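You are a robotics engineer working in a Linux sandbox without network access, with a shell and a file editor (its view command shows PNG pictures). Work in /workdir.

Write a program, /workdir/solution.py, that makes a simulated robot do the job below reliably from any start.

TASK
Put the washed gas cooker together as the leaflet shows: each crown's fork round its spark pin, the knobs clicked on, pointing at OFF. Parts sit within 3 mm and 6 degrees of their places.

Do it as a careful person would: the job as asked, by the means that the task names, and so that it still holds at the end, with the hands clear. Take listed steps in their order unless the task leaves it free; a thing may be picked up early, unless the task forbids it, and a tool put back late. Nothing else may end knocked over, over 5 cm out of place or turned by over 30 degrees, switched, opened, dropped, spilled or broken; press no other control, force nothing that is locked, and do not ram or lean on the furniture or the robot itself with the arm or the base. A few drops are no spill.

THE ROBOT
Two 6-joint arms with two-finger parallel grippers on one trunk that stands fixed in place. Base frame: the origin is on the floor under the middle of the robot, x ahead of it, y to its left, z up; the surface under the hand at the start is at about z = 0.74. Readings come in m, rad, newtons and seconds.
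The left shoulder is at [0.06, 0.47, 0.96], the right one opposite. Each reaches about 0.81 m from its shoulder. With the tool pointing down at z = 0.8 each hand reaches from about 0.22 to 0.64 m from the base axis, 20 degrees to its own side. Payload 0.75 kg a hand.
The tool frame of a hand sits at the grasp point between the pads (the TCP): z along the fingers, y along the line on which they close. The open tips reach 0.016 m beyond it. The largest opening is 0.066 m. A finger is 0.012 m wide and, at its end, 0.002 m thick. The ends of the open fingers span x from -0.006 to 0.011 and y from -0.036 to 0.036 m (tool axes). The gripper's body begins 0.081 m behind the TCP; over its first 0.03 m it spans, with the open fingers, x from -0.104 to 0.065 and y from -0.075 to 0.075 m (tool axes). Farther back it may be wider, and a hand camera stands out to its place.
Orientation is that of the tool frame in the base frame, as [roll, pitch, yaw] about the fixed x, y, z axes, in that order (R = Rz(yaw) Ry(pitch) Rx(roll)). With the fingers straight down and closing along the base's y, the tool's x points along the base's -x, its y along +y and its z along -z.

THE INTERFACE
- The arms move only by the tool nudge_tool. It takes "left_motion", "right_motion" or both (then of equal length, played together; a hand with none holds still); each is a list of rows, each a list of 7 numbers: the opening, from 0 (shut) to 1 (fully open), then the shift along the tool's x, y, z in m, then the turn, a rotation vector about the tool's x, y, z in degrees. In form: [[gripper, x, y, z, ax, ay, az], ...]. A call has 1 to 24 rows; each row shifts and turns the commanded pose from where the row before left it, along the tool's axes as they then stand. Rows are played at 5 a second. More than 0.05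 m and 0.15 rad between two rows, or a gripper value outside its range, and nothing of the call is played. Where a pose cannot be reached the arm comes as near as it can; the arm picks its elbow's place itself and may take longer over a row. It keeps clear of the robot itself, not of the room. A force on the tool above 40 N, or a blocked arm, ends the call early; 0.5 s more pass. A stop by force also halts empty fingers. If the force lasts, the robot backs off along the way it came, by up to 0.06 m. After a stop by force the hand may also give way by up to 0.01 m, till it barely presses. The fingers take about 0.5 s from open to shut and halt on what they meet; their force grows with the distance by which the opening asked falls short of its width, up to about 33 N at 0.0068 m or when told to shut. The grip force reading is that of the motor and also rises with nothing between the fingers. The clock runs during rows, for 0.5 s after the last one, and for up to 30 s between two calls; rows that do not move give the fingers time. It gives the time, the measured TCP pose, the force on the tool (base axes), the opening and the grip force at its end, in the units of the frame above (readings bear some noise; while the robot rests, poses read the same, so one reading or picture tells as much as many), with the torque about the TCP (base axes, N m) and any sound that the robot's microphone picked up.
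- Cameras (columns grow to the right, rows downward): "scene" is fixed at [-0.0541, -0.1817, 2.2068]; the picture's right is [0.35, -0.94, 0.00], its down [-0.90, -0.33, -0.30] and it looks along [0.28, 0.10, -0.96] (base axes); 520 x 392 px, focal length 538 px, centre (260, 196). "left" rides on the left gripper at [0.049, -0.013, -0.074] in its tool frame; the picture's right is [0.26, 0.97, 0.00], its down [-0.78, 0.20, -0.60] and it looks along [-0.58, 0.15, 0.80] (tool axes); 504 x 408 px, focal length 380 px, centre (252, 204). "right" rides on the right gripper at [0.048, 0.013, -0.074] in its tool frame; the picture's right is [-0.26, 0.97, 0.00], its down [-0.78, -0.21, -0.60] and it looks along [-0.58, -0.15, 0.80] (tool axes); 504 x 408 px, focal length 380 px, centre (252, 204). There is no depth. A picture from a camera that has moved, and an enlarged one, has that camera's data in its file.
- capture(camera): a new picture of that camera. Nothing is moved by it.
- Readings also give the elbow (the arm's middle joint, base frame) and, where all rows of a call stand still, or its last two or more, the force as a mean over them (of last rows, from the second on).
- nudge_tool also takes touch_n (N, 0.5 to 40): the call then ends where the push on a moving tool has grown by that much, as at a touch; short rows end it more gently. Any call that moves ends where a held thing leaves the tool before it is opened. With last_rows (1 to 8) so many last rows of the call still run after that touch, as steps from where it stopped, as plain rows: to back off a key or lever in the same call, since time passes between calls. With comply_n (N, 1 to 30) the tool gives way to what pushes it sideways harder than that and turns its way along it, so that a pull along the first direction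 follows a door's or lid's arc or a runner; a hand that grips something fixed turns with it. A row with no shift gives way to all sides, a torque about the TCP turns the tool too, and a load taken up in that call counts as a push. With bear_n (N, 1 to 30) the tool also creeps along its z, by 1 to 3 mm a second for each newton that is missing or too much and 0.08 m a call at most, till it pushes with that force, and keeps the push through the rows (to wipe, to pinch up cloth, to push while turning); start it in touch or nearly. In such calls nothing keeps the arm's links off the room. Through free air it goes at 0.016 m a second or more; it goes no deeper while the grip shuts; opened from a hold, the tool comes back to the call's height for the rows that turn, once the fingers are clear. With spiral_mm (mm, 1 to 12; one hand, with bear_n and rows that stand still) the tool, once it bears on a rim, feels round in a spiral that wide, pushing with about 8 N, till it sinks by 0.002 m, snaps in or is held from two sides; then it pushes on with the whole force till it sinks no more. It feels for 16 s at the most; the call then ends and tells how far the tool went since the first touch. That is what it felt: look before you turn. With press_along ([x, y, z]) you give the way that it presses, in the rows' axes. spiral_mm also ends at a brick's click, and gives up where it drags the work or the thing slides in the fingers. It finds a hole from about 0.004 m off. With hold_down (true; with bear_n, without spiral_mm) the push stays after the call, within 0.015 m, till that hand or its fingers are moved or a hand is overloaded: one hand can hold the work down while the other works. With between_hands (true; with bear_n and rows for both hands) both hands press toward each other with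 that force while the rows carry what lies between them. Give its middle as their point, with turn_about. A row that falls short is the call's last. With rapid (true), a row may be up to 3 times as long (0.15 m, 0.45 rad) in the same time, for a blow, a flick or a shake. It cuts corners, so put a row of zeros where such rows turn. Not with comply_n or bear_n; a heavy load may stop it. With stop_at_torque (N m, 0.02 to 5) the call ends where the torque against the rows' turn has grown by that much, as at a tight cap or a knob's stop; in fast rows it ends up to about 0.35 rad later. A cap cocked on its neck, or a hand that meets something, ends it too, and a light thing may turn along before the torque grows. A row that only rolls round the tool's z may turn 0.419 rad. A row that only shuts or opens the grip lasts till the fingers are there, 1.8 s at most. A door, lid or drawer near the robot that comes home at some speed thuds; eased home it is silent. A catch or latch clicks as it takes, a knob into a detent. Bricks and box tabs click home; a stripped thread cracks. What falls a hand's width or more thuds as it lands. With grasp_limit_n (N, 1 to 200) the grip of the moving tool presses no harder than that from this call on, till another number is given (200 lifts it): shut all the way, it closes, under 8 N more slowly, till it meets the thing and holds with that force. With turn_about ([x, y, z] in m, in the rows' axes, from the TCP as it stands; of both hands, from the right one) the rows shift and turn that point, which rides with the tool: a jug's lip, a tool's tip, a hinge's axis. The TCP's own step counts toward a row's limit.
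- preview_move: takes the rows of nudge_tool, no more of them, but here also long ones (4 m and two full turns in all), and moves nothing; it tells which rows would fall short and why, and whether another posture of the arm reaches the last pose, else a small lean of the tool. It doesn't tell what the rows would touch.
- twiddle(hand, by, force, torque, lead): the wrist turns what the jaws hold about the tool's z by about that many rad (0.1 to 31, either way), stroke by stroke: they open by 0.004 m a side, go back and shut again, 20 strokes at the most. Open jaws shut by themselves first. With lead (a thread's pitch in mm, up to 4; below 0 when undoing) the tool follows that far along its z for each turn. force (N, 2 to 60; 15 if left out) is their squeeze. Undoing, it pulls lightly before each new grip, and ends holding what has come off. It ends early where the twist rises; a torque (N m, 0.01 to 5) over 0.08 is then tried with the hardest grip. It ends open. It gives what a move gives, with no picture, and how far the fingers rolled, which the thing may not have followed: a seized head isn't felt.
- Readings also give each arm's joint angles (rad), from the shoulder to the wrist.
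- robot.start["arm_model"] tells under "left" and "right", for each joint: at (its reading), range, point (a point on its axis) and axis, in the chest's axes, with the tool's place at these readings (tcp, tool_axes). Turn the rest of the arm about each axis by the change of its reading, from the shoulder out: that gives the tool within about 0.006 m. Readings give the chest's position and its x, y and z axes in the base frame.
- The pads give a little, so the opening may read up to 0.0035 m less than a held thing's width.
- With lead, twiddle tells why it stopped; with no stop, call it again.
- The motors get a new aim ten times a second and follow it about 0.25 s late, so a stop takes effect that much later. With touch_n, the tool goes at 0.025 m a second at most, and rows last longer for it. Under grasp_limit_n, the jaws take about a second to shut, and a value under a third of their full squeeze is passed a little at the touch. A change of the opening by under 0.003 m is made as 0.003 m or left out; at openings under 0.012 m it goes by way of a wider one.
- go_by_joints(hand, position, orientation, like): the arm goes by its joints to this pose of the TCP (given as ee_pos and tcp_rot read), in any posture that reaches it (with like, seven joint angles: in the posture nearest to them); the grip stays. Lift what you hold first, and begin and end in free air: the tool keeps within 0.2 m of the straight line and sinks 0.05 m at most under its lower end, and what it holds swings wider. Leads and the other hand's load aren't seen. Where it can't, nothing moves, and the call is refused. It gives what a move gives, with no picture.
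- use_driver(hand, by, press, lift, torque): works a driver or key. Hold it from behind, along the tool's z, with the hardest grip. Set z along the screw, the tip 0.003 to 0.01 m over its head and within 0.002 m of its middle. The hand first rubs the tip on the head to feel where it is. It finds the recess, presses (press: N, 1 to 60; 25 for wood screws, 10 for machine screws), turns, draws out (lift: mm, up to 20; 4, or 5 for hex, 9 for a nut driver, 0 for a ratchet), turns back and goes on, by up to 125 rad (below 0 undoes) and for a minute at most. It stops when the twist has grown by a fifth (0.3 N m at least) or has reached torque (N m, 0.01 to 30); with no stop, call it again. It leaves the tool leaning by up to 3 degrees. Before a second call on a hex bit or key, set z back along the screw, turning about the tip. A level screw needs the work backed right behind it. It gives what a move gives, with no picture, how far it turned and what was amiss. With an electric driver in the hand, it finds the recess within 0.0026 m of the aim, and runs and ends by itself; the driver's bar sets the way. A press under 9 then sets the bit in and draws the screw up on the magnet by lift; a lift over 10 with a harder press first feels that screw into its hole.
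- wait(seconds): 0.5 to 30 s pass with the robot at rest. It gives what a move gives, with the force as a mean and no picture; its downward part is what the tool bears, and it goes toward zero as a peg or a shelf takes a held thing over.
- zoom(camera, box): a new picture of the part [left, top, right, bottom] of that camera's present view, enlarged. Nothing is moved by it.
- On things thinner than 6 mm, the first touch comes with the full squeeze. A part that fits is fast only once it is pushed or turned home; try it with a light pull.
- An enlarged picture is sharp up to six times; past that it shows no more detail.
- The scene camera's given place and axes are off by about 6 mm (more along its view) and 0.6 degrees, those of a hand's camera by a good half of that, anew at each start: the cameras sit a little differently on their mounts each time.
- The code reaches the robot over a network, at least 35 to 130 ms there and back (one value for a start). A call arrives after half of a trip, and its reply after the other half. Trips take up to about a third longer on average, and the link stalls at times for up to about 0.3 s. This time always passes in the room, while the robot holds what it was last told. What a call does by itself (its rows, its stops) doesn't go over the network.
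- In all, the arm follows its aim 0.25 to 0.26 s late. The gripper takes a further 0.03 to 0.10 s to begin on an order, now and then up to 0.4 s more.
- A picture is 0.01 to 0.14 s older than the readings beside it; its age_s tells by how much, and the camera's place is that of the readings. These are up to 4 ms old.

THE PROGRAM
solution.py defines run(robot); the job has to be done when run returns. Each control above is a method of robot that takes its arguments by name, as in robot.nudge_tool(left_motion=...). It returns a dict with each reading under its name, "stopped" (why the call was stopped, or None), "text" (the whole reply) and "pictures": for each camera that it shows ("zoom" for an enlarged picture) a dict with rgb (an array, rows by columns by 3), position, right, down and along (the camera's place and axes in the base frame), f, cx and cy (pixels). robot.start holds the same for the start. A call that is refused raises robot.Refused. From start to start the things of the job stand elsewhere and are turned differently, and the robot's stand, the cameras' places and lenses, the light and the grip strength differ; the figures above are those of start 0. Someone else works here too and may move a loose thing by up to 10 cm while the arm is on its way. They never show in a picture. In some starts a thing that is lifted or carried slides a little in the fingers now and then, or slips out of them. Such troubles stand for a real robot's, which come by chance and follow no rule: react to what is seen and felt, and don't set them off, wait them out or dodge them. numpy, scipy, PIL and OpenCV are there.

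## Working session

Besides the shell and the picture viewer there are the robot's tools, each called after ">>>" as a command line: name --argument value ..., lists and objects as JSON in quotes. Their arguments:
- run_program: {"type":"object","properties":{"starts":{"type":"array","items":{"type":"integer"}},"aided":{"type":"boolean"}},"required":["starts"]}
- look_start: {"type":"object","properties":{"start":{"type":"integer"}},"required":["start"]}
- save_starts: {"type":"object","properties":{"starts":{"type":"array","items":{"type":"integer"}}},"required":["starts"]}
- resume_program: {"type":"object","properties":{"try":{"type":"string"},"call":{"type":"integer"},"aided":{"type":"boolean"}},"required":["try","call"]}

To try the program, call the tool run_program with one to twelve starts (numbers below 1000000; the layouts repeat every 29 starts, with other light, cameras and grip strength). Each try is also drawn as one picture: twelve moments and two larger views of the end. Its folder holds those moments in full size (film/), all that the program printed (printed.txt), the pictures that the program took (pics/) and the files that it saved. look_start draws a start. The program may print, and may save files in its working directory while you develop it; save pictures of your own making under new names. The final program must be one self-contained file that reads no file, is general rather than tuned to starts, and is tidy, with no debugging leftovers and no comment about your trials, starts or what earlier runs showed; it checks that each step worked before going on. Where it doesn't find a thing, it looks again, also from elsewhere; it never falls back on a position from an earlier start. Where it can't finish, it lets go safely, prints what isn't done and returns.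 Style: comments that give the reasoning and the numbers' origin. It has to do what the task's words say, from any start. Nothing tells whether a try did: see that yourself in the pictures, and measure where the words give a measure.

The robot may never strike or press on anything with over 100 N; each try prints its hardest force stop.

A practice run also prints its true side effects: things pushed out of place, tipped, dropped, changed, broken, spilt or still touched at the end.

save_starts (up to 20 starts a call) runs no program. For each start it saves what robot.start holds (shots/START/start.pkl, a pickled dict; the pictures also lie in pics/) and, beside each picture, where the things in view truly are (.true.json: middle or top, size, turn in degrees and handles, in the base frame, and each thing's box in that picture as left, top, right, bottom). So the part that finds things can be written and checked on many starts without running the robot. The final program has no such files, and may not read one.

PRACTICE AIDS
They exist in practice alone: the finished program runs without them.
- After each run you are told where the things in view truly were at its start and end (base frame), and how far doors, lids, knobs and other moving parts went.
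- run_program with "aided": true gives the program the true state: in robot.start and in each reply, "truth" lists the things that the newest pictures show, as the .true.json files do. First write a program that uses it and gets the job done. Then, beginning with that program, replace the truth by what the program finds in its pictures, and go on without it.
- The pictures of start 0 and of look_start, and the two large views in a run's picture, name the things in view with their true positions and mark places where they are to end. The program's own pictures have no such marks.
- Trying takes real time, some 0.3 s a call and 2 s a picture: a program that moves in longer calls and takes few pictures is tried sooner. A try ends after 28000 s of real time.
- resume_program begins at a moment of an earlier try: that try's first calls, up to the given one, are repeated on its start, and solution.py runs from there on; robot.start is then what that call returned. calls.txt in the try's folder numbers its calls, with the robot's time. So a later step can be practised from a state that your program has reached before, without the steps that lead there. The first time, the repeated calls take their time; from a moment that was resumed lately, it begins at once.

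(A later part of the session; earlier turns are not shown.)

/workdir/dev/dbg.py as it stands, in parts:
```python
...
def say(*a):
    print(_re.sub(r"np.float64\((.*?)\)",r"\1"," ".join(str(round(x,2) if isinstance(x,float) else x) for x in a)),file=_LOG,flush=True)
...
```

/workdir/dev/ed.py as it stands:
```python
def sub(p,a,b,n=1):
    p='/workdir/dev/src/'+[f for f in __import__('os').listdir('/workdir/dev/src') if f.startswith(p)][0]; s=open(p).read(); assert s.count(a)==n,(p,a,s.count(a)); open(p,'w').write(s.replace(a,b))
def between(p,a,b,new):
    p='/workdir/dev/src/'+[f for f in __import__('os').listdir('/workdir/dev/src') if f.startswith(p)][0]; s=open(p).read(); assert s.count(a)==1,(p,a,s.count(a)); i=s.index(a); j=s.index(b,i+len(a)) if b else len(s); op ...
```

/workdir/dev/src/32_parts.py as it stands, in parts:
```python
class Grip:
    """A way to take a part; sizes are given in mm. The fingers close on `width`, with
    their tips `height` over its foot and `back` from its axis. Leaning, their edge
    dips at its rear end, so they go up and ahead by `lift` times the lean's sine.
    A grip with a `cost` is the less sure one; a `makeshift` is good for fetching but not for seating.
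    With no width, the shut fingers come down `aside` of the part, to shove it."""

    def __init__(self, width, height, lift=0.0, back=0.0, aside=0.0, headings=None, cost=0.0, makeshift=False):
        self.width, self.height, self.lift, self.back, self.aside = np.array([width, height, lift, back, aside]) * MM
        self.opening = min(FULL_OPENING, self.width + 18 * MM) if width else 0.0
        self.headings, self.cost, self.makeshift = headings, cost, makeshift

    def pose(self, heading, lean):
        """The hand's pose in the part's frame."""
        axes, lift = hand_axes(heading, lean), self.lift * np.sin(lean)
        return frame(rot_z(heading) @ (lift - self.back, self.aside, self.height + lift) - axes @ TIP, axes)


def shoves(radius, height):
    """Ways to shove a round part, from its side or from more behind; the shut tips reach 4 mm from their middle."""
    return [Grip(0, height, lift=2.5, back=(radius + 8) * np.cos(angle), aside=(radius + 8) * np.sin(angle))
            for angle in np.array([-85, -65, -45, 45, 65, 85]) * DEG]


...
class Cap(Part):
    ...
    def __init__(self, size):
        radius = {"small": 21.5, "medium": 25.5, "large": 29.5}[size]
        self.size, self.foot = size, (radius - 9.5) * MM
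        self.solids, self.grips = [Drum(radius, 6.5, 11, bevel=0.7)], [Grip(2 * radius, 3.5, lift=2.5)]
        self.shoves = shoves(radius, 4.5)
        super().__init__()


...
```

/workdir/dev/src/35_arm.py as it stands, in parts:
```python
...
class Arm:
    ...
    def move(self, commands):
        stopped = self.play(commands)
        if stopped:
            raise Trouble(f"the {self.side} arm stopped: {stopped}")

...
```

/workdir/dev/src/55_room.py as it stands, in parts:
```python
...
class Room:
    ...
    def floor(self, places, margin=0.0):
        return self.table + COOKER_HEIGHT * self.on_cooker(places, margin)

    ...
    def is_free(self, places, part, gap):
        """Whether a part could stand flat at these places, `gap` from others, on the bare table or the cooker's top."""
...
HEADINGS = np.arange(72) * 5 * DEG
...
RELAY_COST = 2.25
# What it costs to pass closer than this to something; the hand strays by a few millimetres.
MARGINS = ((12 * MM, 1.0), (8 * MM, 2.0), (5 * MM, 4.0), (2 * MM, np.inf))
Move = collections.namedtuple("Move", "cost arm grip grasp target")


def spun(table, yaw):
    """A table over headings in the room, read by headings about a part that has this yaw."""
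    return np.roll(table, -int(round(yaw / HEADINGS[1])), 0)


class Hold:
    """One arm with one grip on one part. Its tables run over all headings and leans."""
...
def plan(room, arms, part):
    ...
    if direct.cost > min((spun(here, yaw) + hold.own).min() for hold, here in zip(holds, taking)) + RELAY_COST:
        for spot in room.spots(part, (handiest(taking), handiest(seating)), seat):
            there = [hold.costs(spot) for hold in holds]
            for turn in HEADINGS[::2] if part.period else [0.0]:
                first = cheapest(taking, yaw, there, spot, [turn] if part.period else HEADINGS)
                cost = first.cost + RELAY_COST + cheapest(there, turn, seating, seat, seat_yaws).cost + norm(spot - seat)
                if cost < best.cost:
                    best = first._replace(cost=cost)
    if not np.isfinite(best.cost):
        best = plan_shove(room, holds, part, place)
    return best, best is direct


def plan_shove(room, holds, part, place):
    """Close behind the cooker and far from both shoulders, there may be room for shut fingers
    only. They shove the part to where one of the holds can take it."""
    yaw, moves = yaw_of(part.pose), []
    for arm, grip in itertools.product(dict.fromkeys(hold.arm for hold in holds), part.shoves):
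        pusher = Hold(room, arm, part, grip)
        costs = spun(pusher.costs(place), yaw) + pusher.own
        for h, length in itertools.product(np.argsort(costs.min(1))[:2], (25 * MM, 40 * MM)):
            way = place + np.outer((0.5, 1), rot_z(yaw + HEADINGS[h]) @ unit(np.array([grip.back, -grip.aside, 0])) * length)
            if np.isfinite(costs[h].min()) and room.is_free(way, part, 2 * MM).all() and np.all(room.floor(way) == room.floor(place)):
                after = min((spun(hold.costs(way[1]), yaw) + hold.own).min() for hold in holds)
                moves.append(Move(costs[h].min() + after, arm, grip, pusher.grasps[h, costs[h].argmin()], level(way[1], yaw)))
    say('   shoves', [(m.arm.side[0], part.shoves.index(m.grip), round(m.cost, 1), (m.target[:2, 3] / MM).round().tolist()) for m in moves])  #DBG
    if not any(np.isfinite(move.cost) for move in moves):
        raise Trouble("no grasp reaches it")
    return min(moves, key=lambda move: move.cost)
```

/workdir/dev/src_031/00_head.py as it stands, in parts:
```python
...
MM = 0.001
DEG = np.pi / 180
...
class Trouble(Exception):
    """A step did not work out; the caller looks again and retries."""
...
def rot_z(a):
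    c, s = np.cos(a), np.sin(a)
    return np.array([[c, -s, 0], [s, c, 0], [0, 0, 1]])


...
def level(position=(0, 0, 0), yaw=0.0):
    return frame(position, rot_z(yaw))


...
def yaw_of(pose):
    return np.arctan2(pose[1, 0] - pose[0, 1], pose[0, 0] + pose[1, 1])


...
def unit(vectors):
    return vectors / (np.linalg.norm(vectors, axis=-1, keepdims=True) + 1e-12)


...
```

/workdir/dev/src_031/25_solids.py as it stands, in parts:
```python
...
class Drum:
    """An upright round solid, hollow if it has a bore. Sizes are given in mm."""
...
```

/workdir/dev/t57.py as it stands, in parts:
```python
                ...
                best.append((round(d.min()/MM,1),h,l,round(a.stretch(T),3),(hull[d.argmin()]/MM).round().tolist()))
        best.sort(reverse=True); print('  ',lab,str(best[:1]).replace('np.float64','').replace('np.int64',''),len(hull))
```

```bash
cd /workdir/dev; python - <<'EOF'
from ed import *
sub('55','''# What it costs to pass closer than this to something; the hand strays by a few millimetres.
MARGINS = ((12 * MM, 1.0), (8 * MM, 2.0), (5 * MM, 4.0), (2 * MM, np.inf))''','''# What it costs to pass closer than this to something; the hand strays by a few millimetres.
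# Brushing past is the last resort: the rounded edges guide the soft arm by.
BRUSHING_COST = 20.0
MARGINS = ((12 * MM, 1.0), (8 * MM, 2.0), (5 * MM, 4.0), (2 * MM, BRUSHING_COST), (-1.5 * MM, np.inf))''')
sub('55','''    if not np.isfinite(best.cost):
        best = plan_shove(room, holds, part, place)
    return best''','''    if best.cost > BRUSHING_COST:
        best = min(best, *shoves_for(room, holds, part, place), direct, key=lambda move: move.cost)
    if not np.isfinite(best.cost):
        raise Trouble("no grasp reaches it")
    return best''')
between('55','''def plan_shove(''',None,'''def shoves_for(room, holds, part, place):
    """Close behind the cooker and far from both shoulders, there may be room for shut fingers
    only. These are the moves by which they shove the part to where one of the holds can take it."""
    yaw = yaw_of(part.pose)
    for arm, grip in itertools.product(dict.fromkeys(hold.arm for hold in holds), part.shoves):
        pusher = Hold(room, arm, part, grip)
        costs = spun(pusher.costs(place), yaw) + pusher.own
        for h, length in itertools.product(np.argsort(costs.min(1))[:2], (20 * MM, 30 * MM, 42 * MM)):
            way = place + np.outer((0.5, 1), rot_z(yaw + HEADINGS[h]) @ unit(np.array([grip.back, -grip.aside, 0])) * length)
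            if np.isfinite(costs[h].min()) and room.is_free(way, part, 2 * MM).all() and np.all(room.floor(way) == room.floor(place)):
                after = min((spun(hold.costs(way[1]), yaw) + hold.own).min() for hold in holds)
                if np.isfinite(after): say('   shoves', arm.side[0], part.shoves.index(grip), f'{costs[h].min():.1f} {after:.1f}', (way[1, :2] / MM).round().tolist())  #DBG
                yield Move(costs[h].min() + after, arm, grip, pusher.grasps[h, costs[h].argmin()], level(way[1], yaw))


''')
sub('32','''back=(radius + 8) * np.cos(angle), aside=(radius + 8) * np.sin(angle))
            for angle in np.array([-85, -65, -45, 45, 65, 85]) * DEG]''','''back=(radius + 7) * np.cos(angle), aside=(radius + 7) * np.sin(angle))
            for angle in np.array([-85, -72, -60, -45, 45, 60, 72, 85]) * DEG]''')
sub('32','''aside=0.0, headings=None, cost=0.0, makeshift=False):''','''aside=0.0, spare=18.0, headings=None, cost=0.0, makeshift=False):''')
sub('32','''self.width + 18 * MM) if''','''self.width + spare * MM) if''')
sub('32','''    """A way to take a part; sizes are given in mm. The fingers close on `width`, with
    their tips `height` over its foot and `back` from its axis.''','''    """A way to take a part; sizes are given in mm. The fingers open by `spare` more than `width`,
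    and close with their tips `height` over its foot and `back` from its axis.''')
sub('32','''        self.solids, self.grips = [Drum(radius, 6.5, 11, bevel=0.7)], [Grip(2 * radius, 3.5, lift=2.5)]
''','''        self.solids = [Drum(radius, 6.5, 11, bevel=0.7)]
        self.grips = [Grip(2 * radius, 3.5, lift=2.5), Grip(2 * radius, 3.5, lift=2.5, spare=8, cost=2, makeshift=True)]
''')
EOF
cd ..; (time python dev/t18b.py 0 13 14 v) 2>&1 | sed 's/np.float64//g' & (cd /workdir; python dev/t18b.py 0 28 29 v | sed 's/np.float64//g' > /tmp/o28); wait; tail -n 40 /tmp/o28 | awk '{printf "%s;", $0}' | sed 's/   shoves//g'
```

```text
   shoves l 0 33.7 11.4 [631.0, 43.0]
   shoves l 0 33.7 11.6 [641.0, 42.0]
   shoves l 0 33.7 33.4 [653.0, 42.0]
   shoves l 1 12.9 11.8 [630.0, 38.0]
   shoves l 1 12.9 12.4 [640.0, 36.0]
   shoves l 2 12.6 13.2 [629.0, 34.0]
   shoves l 2 12.6 32.5 [638.0, 30.0]
   shoves l 3 7.0 31.7 [626.0, 30.0]
   shoves l 3 7.0 33.2 [634.0, 23.0]
   shoves l 3 30.8 31.7 [627.0, 31.0]
   shoves l 3 30.8 33.2 [635.0, 25.0]
13 n12: wnR43cL0 wnL43cR0 wnL5 apR43cL5 apR10 apL45tL45cL5 24s
13 large crown it0 at [ 0.66 -0.07] d=0.719 off=67 back=[ 0.2  -0.13] cost 9.5 lean 43 grip0 False
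13 medium crown it0 at [0.69 0.12] d=0.716 off=-90 back=[0.22 0.06] cost 12.0 lean 43 grip2 False
13 small cap it0 at [0.61 0.04] d=0.697 off=27 back=[ 0.15 -0.02] cost 24.8 lean 45 grip3 False
13 small cap it1 at [0.63 0.04] d=0.715 off=26 back=[ 0.17 -0.02] cost 17.1 lean 45 grip0 False
13 small cap it2 at [0.37 0.16] d=0.436 off=-0 back=[-0.09  0.1 ] cost 0.1 lean 5 grip0 True

real	0m24.854s
user	0m23.794s
sys	0m0.953s
 l 0 12.4 8.8 [605.0, 2.0]; l 0 12.4 12.6 [615.0, 2.0]; l 1 11.5 8.5 [604.0, -2.0]; l 1 11.5 8.8 [614.0, -5.0]; l 1 11.5 33.4 [626.0, -7.0]; l 2 7.2 9.0 [603.0, -6.0]; l 2 7.2 5.8 [612.0, -11.0]; l 2 7.2 6.5 [623.0, -16.0]; l 3 5.3 9.4 [600.0, -11.0]; l 3 5.3 4.8 [608.0, -17.0]; l 3 5.3 4.6 [617.0, -25.0]; l 3 29.8 9.9 [601.0, -9.0]; l 3 29.8 5.5 [610.0, -15.0]; l 3 29.8 4.9 [619.0, -22.0]; r 3 4.1 35.4 [578.0, 21.0]; r 3 4.1 35.7 [575.0, 30.0]; r 4 7.7 8.6 [600.0, 15.0]; r 4 7.7 4.4 [608.0, 21.0]; r 4 7.7 4.0 [617.0, 29.0]; r 5 11.6 7.9 [603.0, 10.0]; r 5 11.6 5.2 [612.0, 15.0]; r 5 11.6 5.8 [623.0, 20.0]; r 6 32.0 7.8 [604.0, 6.0]; r 6 32.0 6.8 [614.0, 9.0]; r 6 32.0 13.2 [626.0, 11.0]; r 7 32.9 8.8 [605.0, 2.0]; r 7 32.9 12.6 [615.0, 2.0];28 n12: wnR48cL0 wnL35cR0 wnL25 apR20cL0 apR20 apL43tR40cR0 29s;28 large crown it0 at [ 0.68 -0.09] d=0.730 off=38 back=[ 0.25 -0.09] cost 11.5 lean 48 grip0 False;28 medium cap it0 at [0.58 0.  ] d=0.703 off=42 back=[ 0.15 -0.  ] cost 9.9 lean 43 grip5 False;28 medium cap it1 at [ 0.62 -0.02] d=0.713 off=-39 back=[ 0.19 -0.03] cost 9.2 lean 40 grip0 False;28 medium cap it2 at [ 0.35 -0.12] d=0.460 off=5 back=[-0.08 -0.11] cost 0.0 lean 0 grip0 True;
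```

```bash
cd /workdir; dev/build.sh; wc -l dev/src/*.py solution.py; cat dev/build.sh
```

```text
1901 solution.py
   109 dev/src/00_head.py
   185 dev/src/20_vision.py
    83 dev/src/25_solids.py
    80 dev/src/30_things.py
   172 dev/src/32_parts.py
   276 dev/src/35_arm.py
    92 dev/src/40_calib.py
   141 dev/src/50_survey.py
   195 dev/src/55_room.py
   273 dev/src/60_hand.py
   260 dev/src/70_job.py
  1901 solution.py
  3767 total
#!/bin/bash
cd /workdir
if [ "$1" = final ]; then cat dev/src/*.py | grep -v '#DBG$' > solution.py; else cat dev/src/*.py dev/dbg.py "$@" > solution.py; fi
python -m py_compile solution.py && wc -l solution.py
```

```bash
cd /workdir; cat dev/src/60_hand.py
```

```text
# ---------------------------------------------------------------- taking and putting

# On its way the hand trails and cuts corners by up to 2 cm. Carrying no higher keeps a fall short.
CLEARANCE, BERTH = 35 * MM, 30 * MM
# From here in the grasp's frame the camera sees a part whole, beyond the fingertips.
VIEWPOINT = frame((10 * MM, 0, -55 * MM))
# How far a part may be from where it is expected: standing on a flat top, and lying anyhow.
STANDING = np.r_[5 * MM, 5 * MM, 2 * MM, 0.5 * DEG, 0.5 * DEG, 5 * DEG]
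ANYHOW = np.r_[5 * MM, 5 * MM, 5 * MM, 8 * DEG, 8 * DEG, 8 * DEG]


class Hand(Arm):
    """An arm at work in the room. `part` is what it holds, and `held` that part's pose in the hand."""

    def __init__(self, robot, side):
        super().__init__(robot, side)
        self.room, self.part, self.held, self.parked = None, None, None, False
        self.opening, self.cooker = FULL_OPENING, None

    def travel(self, goal):
        """Take the hand to a pose: straight up, over what stands between, and straight down."""
        if self.parked:
            self.settle()
        points = self.hull(self.width)
        if self.part:
            points = np.vstack([points, apply(self.held, self.part.corners)])
        poses = self.path(goal, 40 * MM)
        lifts = CLEARANCE - self.room.headroom(np.array([apply(pose, points) for pose in poses]), BERTH, self.part)
        # The arm trails by more than a row, so it rises two rows early and sinks two rows late.
        over = [shifted(pose, UP * max(0, *lifts[max(0, k - 2):k + 3])) for k, pose in enumerate(poses)]
        self.parked = False
        self.follow(over[:1] * 2 + over + over[-1:] * 2 + [goal])

    def park(self):
        if not self.parked:
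            self.travel(self.actual(self.forward(PARKED)))
            self.parked = True

    def overlook(self, aim, distance, turn=0.0, lean=0.0):
        """A pose from which the camera shows a place, leaning as much more as the arm needs; or None."""
        heading = np.arctan2(*(aim - self.shoulder)[1::-1]) + self.sign * turn
        for more in np.arange(0, 45, 5) * DEG:
            axes = hand_axes(heading, lean + more)
            pose = frame(aim - axes @ (-0.3 * distance, 0, distance - 30 * MM), axes)
            if np.isfinite(self.strain(pose)) and self.room.headroom(apply(pose, self.hull(FULL_OPENING)), BERTH) > 30 * MM:
                return pose
        return None

    def find_cooker(self):
        """Look for the cooker from so high that the middle of the table is in one picture."""
        self.travel(self.overlook(np.array([0.4, -self.sign * 0.1, self.room.table]), 0.45))
        keep('scout', self.look())  #DBG
        return cooker_in(self.look())

    def go_to_view(self, grasp):
        """Drawing back along the fingers, as far as the room demands, keeps the part in the picture."""
        for back in np.arange(0, 121, 5) * MM:
            pose = grasp @ VIEWPOINT @ frame((0, 0, -back))
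            if self.room.headroom(apply(pose, self.hull(self.opening)), 12 * MM) > 20 * MM:
                break
        self.travel(pose)

    def find(self, part, reach):
        """Measure a part that lies within `reach` of where it is thought to be."""
        view = self.look()
        standing, tilted = (part.locate(view, guess, reach, spread, trusted=True) for guess, spread in (
            (level(part.pose[:3, 3], yaw_of(part.pose)), STANDING), (part.pose, ANYHOW)))
        # With its tilt left free a model always fits a little better.
        found = tilted if tilted.hits > 1.2 * standing.hits else standing
        note('find' if found is standing else 'findT', part, found, part.pose, view)  #DBG
        if found.share < part.plain:
            raise Trouble("it is not where it was")
        turn = yaw_of(part.pose) + part.turn_from(part.pose, found.pose) - yaw_of(found.pose)
        part.pose, part.measured = found.pose @ level(yaw=turn), True

    def reach(self, part, move):
        """Come down to a part that has just been measured."""
        grasp = level(part.pose[:3, 3], yaw_of(part.pose)) @ move.grasp
        for height in (35 * MM, 20 * MM):
            self.steer(shifted(grasp, UP * height))
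        short = self.descend(TIP, apply(grasp, TIP), 0.0, 1.5 * MM)
        say('  at grasp', T6(inv(grasp) @ self.pose), 'tip', (apply(self.pose, TIP) - apply(grasp, TIP)) / MM, self.force)  #DBG
        if short > 4 * MM:
            raise Trouble("the hand came down on something")

    def shove(self, part, move):
        """Shove a part along with shut fingers. The soft waist trails, so the way is made up bit by bit."""
        self.set_grip(0)
        self.reach(part, move)
        end = apply(move.target @ move.grasp, TIP)
        for step in range(6):
            lack = end - apply(self.pose, TIP)
            say('    shove', lack / MM, self.force)  #DBG
            if norm(lack) > 3 * MM:
                self.turn_joints(self.level_turns(TIP, unit(lack) * min(norm(lack), 12 * MM)))
        part.pose = move.target
        self.rise()
        self.let_go()

    def take(self, part, move):
        """Close on a part and lift it a little."""
        self.reach(part, move)
        # Closing centres it and sets it square to the pads; shift and swing along them remain.
        off = to_twist(frame(-TIP) @ inv(self.pose) @ part.pose @ move.grasp @ frame(TIP)) * (1, 0, 1, 0, 1, 0)
        self.set_grip(0)
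        say('  width', round(self.width / MM, 1), move.grip.width / MM)  #DBG
        # The pads give by up to 3.5 mm.
        if not move.grip.width - 3.7 * MM < self.width < move.grip.width + 3 * MM:
            raise Trouble("the fingers did not close on it")
        self.part, self.held = part, frame(TIP) @ from_twist(off) @ frame(-TIP) @ inv(move.grasp)
        self.rise()
        self.look_at_load()

    def rise(self):
        self.follow([shifted(self.pose, UP * height) for height in np.arange(3, 34, 10) * MM])

    def look_at_load(self):
        """Measure the part in the fingers. Returns the view, with that part masked out."""
        part, view = self.part, self.look()
        camera, view.camera = view.camera, self.mount
        # It may have slid or swung between the pads.
        guesses = [frame(TIP + (x, 0, z), rot_y(swing)) @ frame(-TIP) @ self.held for swing in np.arange(-24, 25, 4) * DEG
                   for x in np.arange(-8, 8.1) * MM for z in np.arange(-10, 10.1, 2) * MM]
        play = np.r_[2 * MM, part.askew * 40 * MM, 2 * MM, part.askew, 3 * DEG, part.askew]
        stayed, *slid = (view.fit(part.outline, start, spread_at(frame(-TIP) @ start, play)) for start in (
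            self.held, *(guesses[k] for k in np.argsort(-view.match(part.outline, guesses, 2.0))[:3])))
        # Some pose always fits a little better by chance, so the farther it is, the better it has to fit.
        found = max(stayed, *slid, key=lambda fit: fit.hits / (1 + (fit is not stayed) * (
            0.1 + 0.6 * norm(to_twist(inv(self.held) @ fit.pose)[3:]))))
        note('held', part, found, self.held, view)  #DBG
        if found.share < 0.7 * part.plain:
            raise Trouble("it is not seen in the fingers")
        self.held = found.pose
        for hull in part.hulls:
            view.hide(apply(self.held, hull))
        view.camera = camera
        return view

    def sight_cooker(self, view, without):
        """If the cooker shows in a view, note its pose as this arm has to reckon it just now."""
        self.room.hide_parts(view, [without])
        found = self.room.calibration.update(self, view, cooker_outline(self.room.sizes))
        cooker = self.actual(view.reading) @ self.mount @ inv(view.camera) @ self.room.cooker
        note('cooker', None, Fit(self.room.cooker, 0, found.hits, found.share), cooker, view, cooker_outline(self.room.sizes))  #DBG
        if found.good:
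            self.cooker = cooker

    def bring(self, target, height):
        """Hold the part level, `height` over a pose."""
        self.steer(shifted(target, UP * height) @ inv(self.held), self.held[:3, 3])

    def let_go(self):
        """Open, and draw back to where the part can be seen."""
        if self.part:
            self.part.pose, self.part = self.pose @ self.held, None
        grasp = self.pose
        self.settle()
        self.set_grip(self.opening)
        say('  opened', (self.pose - grasp)[:3, 3] / MM)  #DBG
        self.rise()
        self.go_to_view(grasp)

    def set_down(self, target):
        self.travel(shifted(target, UP * 40 * MM) @ inv(self.held))
        self.bring(target, 20 * MM)
        if self.descend(self.held[:3, 3], target[:3, 3], -3 * MM, 4 * MM) > 10 * MM:
            raise Trouble("it cannot be set down here")
        self.let_go()

    def empty(self):
        """After trouble: put down what is still in the fingers, and get clear."""
        def cost(target):
            pose = target @ inv(self.held)
            return self.strain(pose) + 5 * (self.room.headroom(apply(pose, hull), 8 * MM, self.part) < 0)

        hull = self.hull(self.opening)
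        spots = self.room.spots(self.part, [self.shoulder], self.pose[:3, 3]) if self.part else []
        while spots and self.part and self.width > 2 * MM:
            target = min((level(spots[0], yaw) for yaw in HEADINGS), key=cost)
            spots = spots[1:]
            if np.isfinite(cost(target)):
                with contextlib.suppress(Trouble):
                    return self.set_down(target)
        if not self.parked:
            self.let_go()

    def seat(self, move):
        """Put the part on its seat, guided by the cooker as it shows round the part, and check it."""
        part, self.cooker = self.part, self.room.cooker
        home = part.home @ level(yaw=yaw_of(move.target) - yaw_of(self.cooker))
        self.travel(shifted(move.target, UP * (part.sink + 35 * MM)) @ inv(self.held) @ frame((-part.peek, 0, 0)))
        for attempt in range(2):
            self.sight_cooker(self.look_at_load(), part)
            if self.stretch(self.cooker @ home @ inv(self.held)) > STRETCH:
                raise Trouble("it has swung in the fingers too far to reach its seat")
            for height in (22 * MM, 14 * MM):
                self.bring(self.cooker @ home, part.sink + height)
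            self.descend(self.held[:3, 3], apply(self.cooker @ home, UP * part.sink), 9 * MM, 2 * MM)
            self.sight_cooker(self.look_at_load(), part)
            say('  hover', T6(inv(self.cooker @ home) @ self.pose @ self.held))  #DBG
            if norm(to_twist(inv(self.cooker @ home) @ self.pose @ self.held)[3:]) > 3 * DEG:
                self.bring(self.cooker @ home, part.sink + 12 * MM)
            self.heard = ""
            if self.insert(self.cooker @ home):
                break
            self.rise()
        else:
            raise Trouble("it does not go into its seat")
        if isinstance(part, Knob):
            part.clicked = self.click()
        say('  end', T6(inv(self.cooker @ home) @ self.pose @ self.held))  #DBG
        self.let_go()
        self.check(part)

    def insert(self, target):
        """Let the part down to its target. Returns whether it has found the way in."""
        def off():
            return (self.pose @ self.held - target)[:3, 3]

        # Places and heights are good to 2 or 3 mm.
        part, mouth = self.part, apply(target, UP * self.part.sink)
        self.descend(self.held[:3, 3], mouth, 2 * MM, 0.7 * MM)
        say('  mouth', T6(inv(target) @ self.pose @ self.held))  #DBG
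        if norm(off()[:2]) > 6 * MM:
            return False
        if isinstance(part, Support):
            # It finds its own way down the dish's slope.
            self.descend(self.held[:3, 3], mouth, -part.sink, 2 * MM)
            return True
        # The others have under 1 mm of play. They feel for it in growing circles,
        # with the command kept 7 mm (some 7 N) below them.
        commanded = self.pose[2, 3]
        for turn in range(9):
            down = max(0, commanded - self.pose[2, 3] + 7 * MM)
            self.stir(self.held[:3, 3], (3 + turn) * MM, down)
            commanded -= down
            say('    stir', T6(inv(target) @ self.pose @ self.held), self.force)  #DBG
            if turn in (3, 6) and off()[2] > 0.6 * part.sink:
                # It may have slid in the fingers, and be in already.
                self.look_at_load()
            if off()[2] < 0.6 * part.sink:
                break
        else:
            return False
        for step in range(4):
            if off()[2] > 2 * MM and self.force[2] < 9:
                self.move([shifted(self.command, -UP * min(off()[2], 4 * MM))])
                say('    sink', T6(inv(target) @ self.pose @ self.held), self.force)  #DBG
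        return max(norm(off()[:2]), off()[2]) < 5.6 * MM

    def click(self):
        """Press ever harder until a snap is heard. Such a fit takes up to 25 N, and friction adds to the reading."""
        self.settle()
        for step in range(14):
            if "snap" not in self.heard and norm(self.force) < 34:
                self.push(self.held[:3, 3], 4.0)
                say('  press', self.force, (self.pose @ self.held)[:3, 3] / MM, self.heard)  #DBG
        self.settle()
        return "snap" in self.heard

    def check(self, part):
        """Measure a part against the cooker, and note whether it sits on its seat."""
        view, seat = self.look(), self.room.seat(part)
        seat = seat @ level(yaw=yaw_of(part.pose) - yaw_of(seat) - part.turn_from(seat, part.pose))
        found = max(view.fit(part.outline, seat, ANYHOW), part.locate(view, part.pose, 4 * MM, ANYHOW),
                    key=lambda fit: fit.hits)
        note('check', part, found, part.pose, view)  #DBG
        part.seated = False
        if found.share > part.plain:
            part.pose, in_view = found.pose, inv(view.camera) @ found.pose
            self.sight_cooker(view, None)
            part.pose = view.camera @ in_view
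            part.seated = part.sits_on(self.room.seat(part))
```

```bash
cd /workdir; cat dev/src/70_job.py
```

```text
# ---------------------------------------------------------------- the job

# Views of the cooker that tell an arm's errors apart: how far to the arm's own side of the
# cooker's middle, from how far, and the hand's turn and lean in degrees.
CALIBRATION_VIEWS = ((0.12, 0.2, 0, -10), (0.15, 0.14, 0, 0), (0.15, 0.14, -80, 0),
                     (0.15, 0.14, 80, 0), (0.0, 0.14, 0, 20), (0.08, 0.12, -30, 0))
# A hand's camera takes in some 25 by 15 cm from 22 cm away.
SEARCH_PLACES = [np.array(place) for place in itertools.product((0.25, 0.39, 0.53, 0.67), np.arange(-0.6, 0.61, 0.2))]
# Three parts take up to a dozen moves and looks; the rest is for trouble.
MOVES_PER_STEP, TROUBLES_PER_PART = 40, 8


class Job:
    def __init__(self, robot):
        self.hands = [Hand(robot, side) for side in ("left", "right")]
        self.mishaps = (Trouble, robot.Refused)
        self.scene, self.calibration = Scene(robot), Calibration(self.hands)
        self.parts = ([kind(size) for kind in (Crown, Cap) for size in SIZES]
                      + [kind() for kind in (Support, Knob) for _ in BURNERS])
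        self.room = Room(self.calibration, self.parts)
        for hand in self.hands:
            hand.room = self.room

    def park(self, but=None):
        for hand in self.hands:
            if hand is not but:
                hand.park()

    def calibration_views(self, hand):
        self.park(but=hand)
        views = []
        for aside, distance, turn, lean in CALIBRATION_VIEWS:
            aim = apply(self.room.cooker, (-30 * MM, 0, 0))
            aim[1] = np.clip(aim[1] - hand.sign * aside, -0.3, 0.3)
            pose = hand.overlook(aim, distance, turn * DEG, lean * DEG)
            if pose is not None:
                hand.travel(pose)
                views.append(hand.picture())
        mounts = [find_mount(hand, view) for view in views]
        say('  mounts', [(round(m.share, 2), (m.pose[:3, 3] / MM).round(1).tolist()) for m in mounts])  #DBG
        hand.mount = max(mounts, key=lambda fit: fit.hits).pose
        return [hand.prepared(view) for view in views]

    def calibrate(self, scout):
        """Find the cooker with `scout`, the fixed camera or a hand, and calibrate all three by it."""
        for hand in self.hands:
            hand.settle()
        self.park()
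        self.calibration.restart(scout.find_cooker())
        self.park()
        self.scene.map(self.room)
        views = [(hand, k, view) for hand in self.hands for k, view in enumerate(self.calibration_views(hand))]
        for hand, k, view in views:
            self.calibration.update(hand, view, cooker_outline(self.room.sizes), wide=k < 4)
        # Each burner has the socket whose rims fit best, and no two are alike.
        hits = np.array([[sum(view.fit(lambda eye: joined(socket_edges(y, size, eye)), self.room.cooker,
                                       [0.5 * MM] * 3 + [1e-4] * 3, reaches=(3, 2, 2)).hits for _, _, view in views)
                          for size in SIZES] for y in BURNERS])
        order = max(itertools.permutations(range(3)), key=lambda order: hits[range(3), order].sum())
        self.room.sizes = [SIZES[k] for k in order]
        # A second pass starts near the answer, and has the sockets to go by.
        self.calibration.forget()
        fits = [self.calibration.update(hand, view, cooker_outline(self.room.sizes)) for hand, _, view in views]
        say('  sizes', self.room.sizes, hits.round().tolist(), [round(f.share, 2) for f in fits])  #DBG
        if sum(fit.good for fit in fits) <= len(fits) / 2:
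            raise Trouble("the hands do not see the cooker where it seemed to be")
        self.calibration.anchor()
        self.park()
        self.scene.align(self.room)

    def survey(self):
        """With the fixed camera, see which parts have left their places, and look for those."""
        self.park()
        candidates = self.scene.map(self.room)

        def is_at(part, place, is_ring):
            return part.pose is not None and isinstance(part, Support) == is_ring and norm(part.pose[:2, 3] - place) < 25 * MM

        for part in self.parts:
            if part.pose is not None and not self.room.on_cooker(part.pose[:3, 3]):
                if not any(is_at(part, *candidate) for candidate in candidates):
                    part.lose()
        for place, is_ring in candidates:
            missing = [part for part in self.parts if part.pose is None and isinstance(part, Support) == is_ring]
            if missing and not any(is_at(part, place, is_ring) for part in self.parts):
                guess = level((*place, self.room.floor(place)))
                view = self.scene.zoom(guess, 85 * MM)
                keep('zoom', view, guess)  #DBG
                self.identify(view, guess, missing, STANDING * (1, 1, 0.2, 0.2, 0.2, 1))

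    def identify(self, view, guess, missing, spread):
        """If one of the missing parts shows near a guessed pose, enter it there."""
        free = view.free.copy()
        if not self.room.on_cooker(guess[:3, 3]):
            view.hide(apply(self.room.cooker, COOKER_BOX))
        fits = {part: part.locate(view, guess, 12 * MM, spread) for part in {part.name: part for part in missing}.values()}
        say('  blob', guess[:2, 3] / MM, [(p.name[0] + p.name[-3:], round(f.share, 2), round(f.merit)) for p, f in fits.items()])  #DBG
        part = max(fits, key=lambda part: fits[part].merit)
        if fits[part].merit > 10:
            part.pose = fits[part].pose
            note('seen', part, fits[part], guess, view)  #DBG
        view.free, view.fields = free, {}

    def visit(self, place, distance, turn=0.0):
        """Bring the nearer hand's camera over a place. Returns that hand, or None if it cannot get there."""
        aim = np.r_[place, self.room.floor(place)]
        hand = min(self.hands, key=lambda hand: norm(aim - hand.shoulder))
        pose = hand.overlook(aim, distance, turn)
        if pose is None:
            return None
        self.park(but=hand)
        hand.grip, hand.opening = 1.0, FULL_OPENING
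        hand.travel(pose)
        return hand

    def search(self, part):
        """Look for a part with the hands' cameras, first where it was last seen."""
        last = part.last_seen[:2] if part.last_seen is not None else self.room.cooker[:2, 3]
        for place in [last] + sorted(SEARCH_PLACES, key=lambda place: norm(place - last)):
            hand = self.visit(place, 0.18)
            if hand is None:
                continue
            view = hand.look()
            self.room.hide_parts(view)
            keep('search', view, part.name)  #DBG
            for guess in likely_poses(view, part, self.room):
                self.identify(view, guess, [each for each in self.parts if each.pose is None and each is not part] + [part], ANYHOW)
                if part.pose is not None:
                    return
        raise Trouble("it was not found")

    def assign(self, part):
        """Crowns and caps go by size. Supports and knobs go where they have least far to go."""
        def home(y):
            return level((STEM_X * isinstance(part, Knob), y, part.rise))

        def cost(each, y):
            far = norm((self.room.cooker @ home(y) - each.pose)[:2, 3]) if each.pose is not None else 1.0
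            return far ** 2 - (far < each.radius + 10 * MM)

        if part.size:
            part.home = home(BURNERS[self.room.sizes.index(part.size)])
        else:
            parts = [each for each in self.parts if each.name == part.name]
            order = min(itertools.permutations(BURNERS), key=lambda order: sum(map(cost, parts, order)))
            part.home = home(order[parts.index(part)])
        if isinstance(part, Cap):
            crown = next(each for each in self.parts if isinstance(each, Crown) and each.size == part.size)
            part.home[:2, 3] = apply(inv(self.room.cooker), crown.pose[:3, 3])[:2]

    def advance(self, part):
        """Take a part one move nearer to its seat."""
        if part.pose is None:
            self.search(part)
        self.assign(part)
        move, final = plan(self.room, self.hands, part)
        hand, grip = move.arm, move.grip
        say(part.name, hand.side, 'final' if final else 'relay', f'cost {move.cost:.1f} lean {np.arccos(-move.grasp[2, 2]) / DEG:.0f} grip {[*part.grips, *part.shoves].index(move.grip)} t={hand.reply["time"]:.0f}')  #DBG
        self.park(but=hand)
        hand.opening = grip.opening or FULL_OPENING
        hand.grip = hand.opening / FULL_OPENING
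        expected, aimed, measured = part.pose, part.pose @ move.grasp, part.measured
        hand.go_to_view(aimed)
        hand.find(part, 20 * MM)
        # A plan made on a rough sighting is made anew; if it turns out much otherwise, so is the view.
        if not measured or norm((part.pose - expected)[:2, 3]) > 10 * MM or abs(part.turn_from(expected, part.pose)) > 8 * DEG:
            move, final = plan(self.room, self.hands, part)
            change = to_twist(inv(aimed) @ part.pose @ move.grasp)
            say('  anew', move.arm.side, final, f'cost {move.cost:.1f} lean {np.arccos(-move.grasp[2, 2]) / DEG:.0f}', norm(change[3:]) / DEG)  #DBG
            if move.arm is not hand or move.grip is not grip or norm(change[:3]) > 12 * MM or norm(change[3:]) > 16 * DEG:
                return
        if grip in part.shoves:
            hand.shove(part, move)
            hand.find(part, 20 * MM)
            return
        hand.take(part, move)
        if not final:
            hand.set_down(move.target)
            hand.find(part, 12 * MM)
            return
        hand.seat(move)
        if not part.seated:
            self.confirm(part)

    def confirm(self, part):
        """Look at a part on its seat again. Only what looks amiss from two sides is taken up anew."""
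        for turn in (0.0, -50 * DEG):
            hand = self.visit(self.room.seat(part)[:2, 3], 0.14, turn)
            if hand:
                hand.check(part)
            if part.seated:
                break

    def recover(self, part):
        """Free the hands, and look afresh for the part that gave trouble."""
        for hand in self.hands:
            hand.empty()
        self.park()
        part.lose()
        # A second trouble may come from the fixed camera's mistake.
        if part.troubles % 2:
            self.survey()

    def step(self, parts):
        """Seat some parts, then confirm each, as a later move may have knocked it. Returns whether they all sit."""
        def urgency(part):
            return (1, part.pose[1, 3]) if part.seated else (0, part.troubles // 3)

        sure, troubled = [], None
        for _ in range(MOVES_PER_STEP):
            waiting = [part for part in parts if part not in sure and part.troubles < TROUBLES_PER_PART]
            if not waiting:
                break
            part = troubled or min(waiting, key=urgency)
            try:
                if troubled:
                    self.recover(part)
                    troubled = None
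                elif part.seated:
                    self.confirm(part)
                    sure += [part] if part.seated else []
                else:
                    sure = []
                    self.advance(part)
            except self.mishaps as trouble:
                print(f"{part.name}: {trouble}")
                say('TROUBLE', part.name, trouble)  #DBG
                troubled = part
                part.troubles += 1
                part.shunned += [hand.pose for hand in self.hands if not hand.parked]
        return len(sure) == len(parts)

    def finish(self):
        """Leave the hands empty and clear, and tell what is not done."""
        for attempt in range(3):
            with contextlib.suppress(*self.mishaps):
                for hand in self.hands:
                    hand.empty()
                self.park()
                break
        for part in self.parts:
            if not part.seated:
                print(f"Not done: a {part.name} is not on its seat.")

    def run(self):
        for scout in (self.scene, *self.hands, self.scene):
            try:
                self.calibrate(scout)
                self.survey()
            except self.mishaps as trouble:
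                print(trouble)
                continue
            # The leaflet's four steps, and a last look at all that the caps do not cover.
            all(self.step(self.parts[first:last]) for first, last in ((0, 3), (3, 6), (6, 9), (9, 12), (3, 12)))
            break
        self.finish()


def run(robot):
    Job(robot).run()
```

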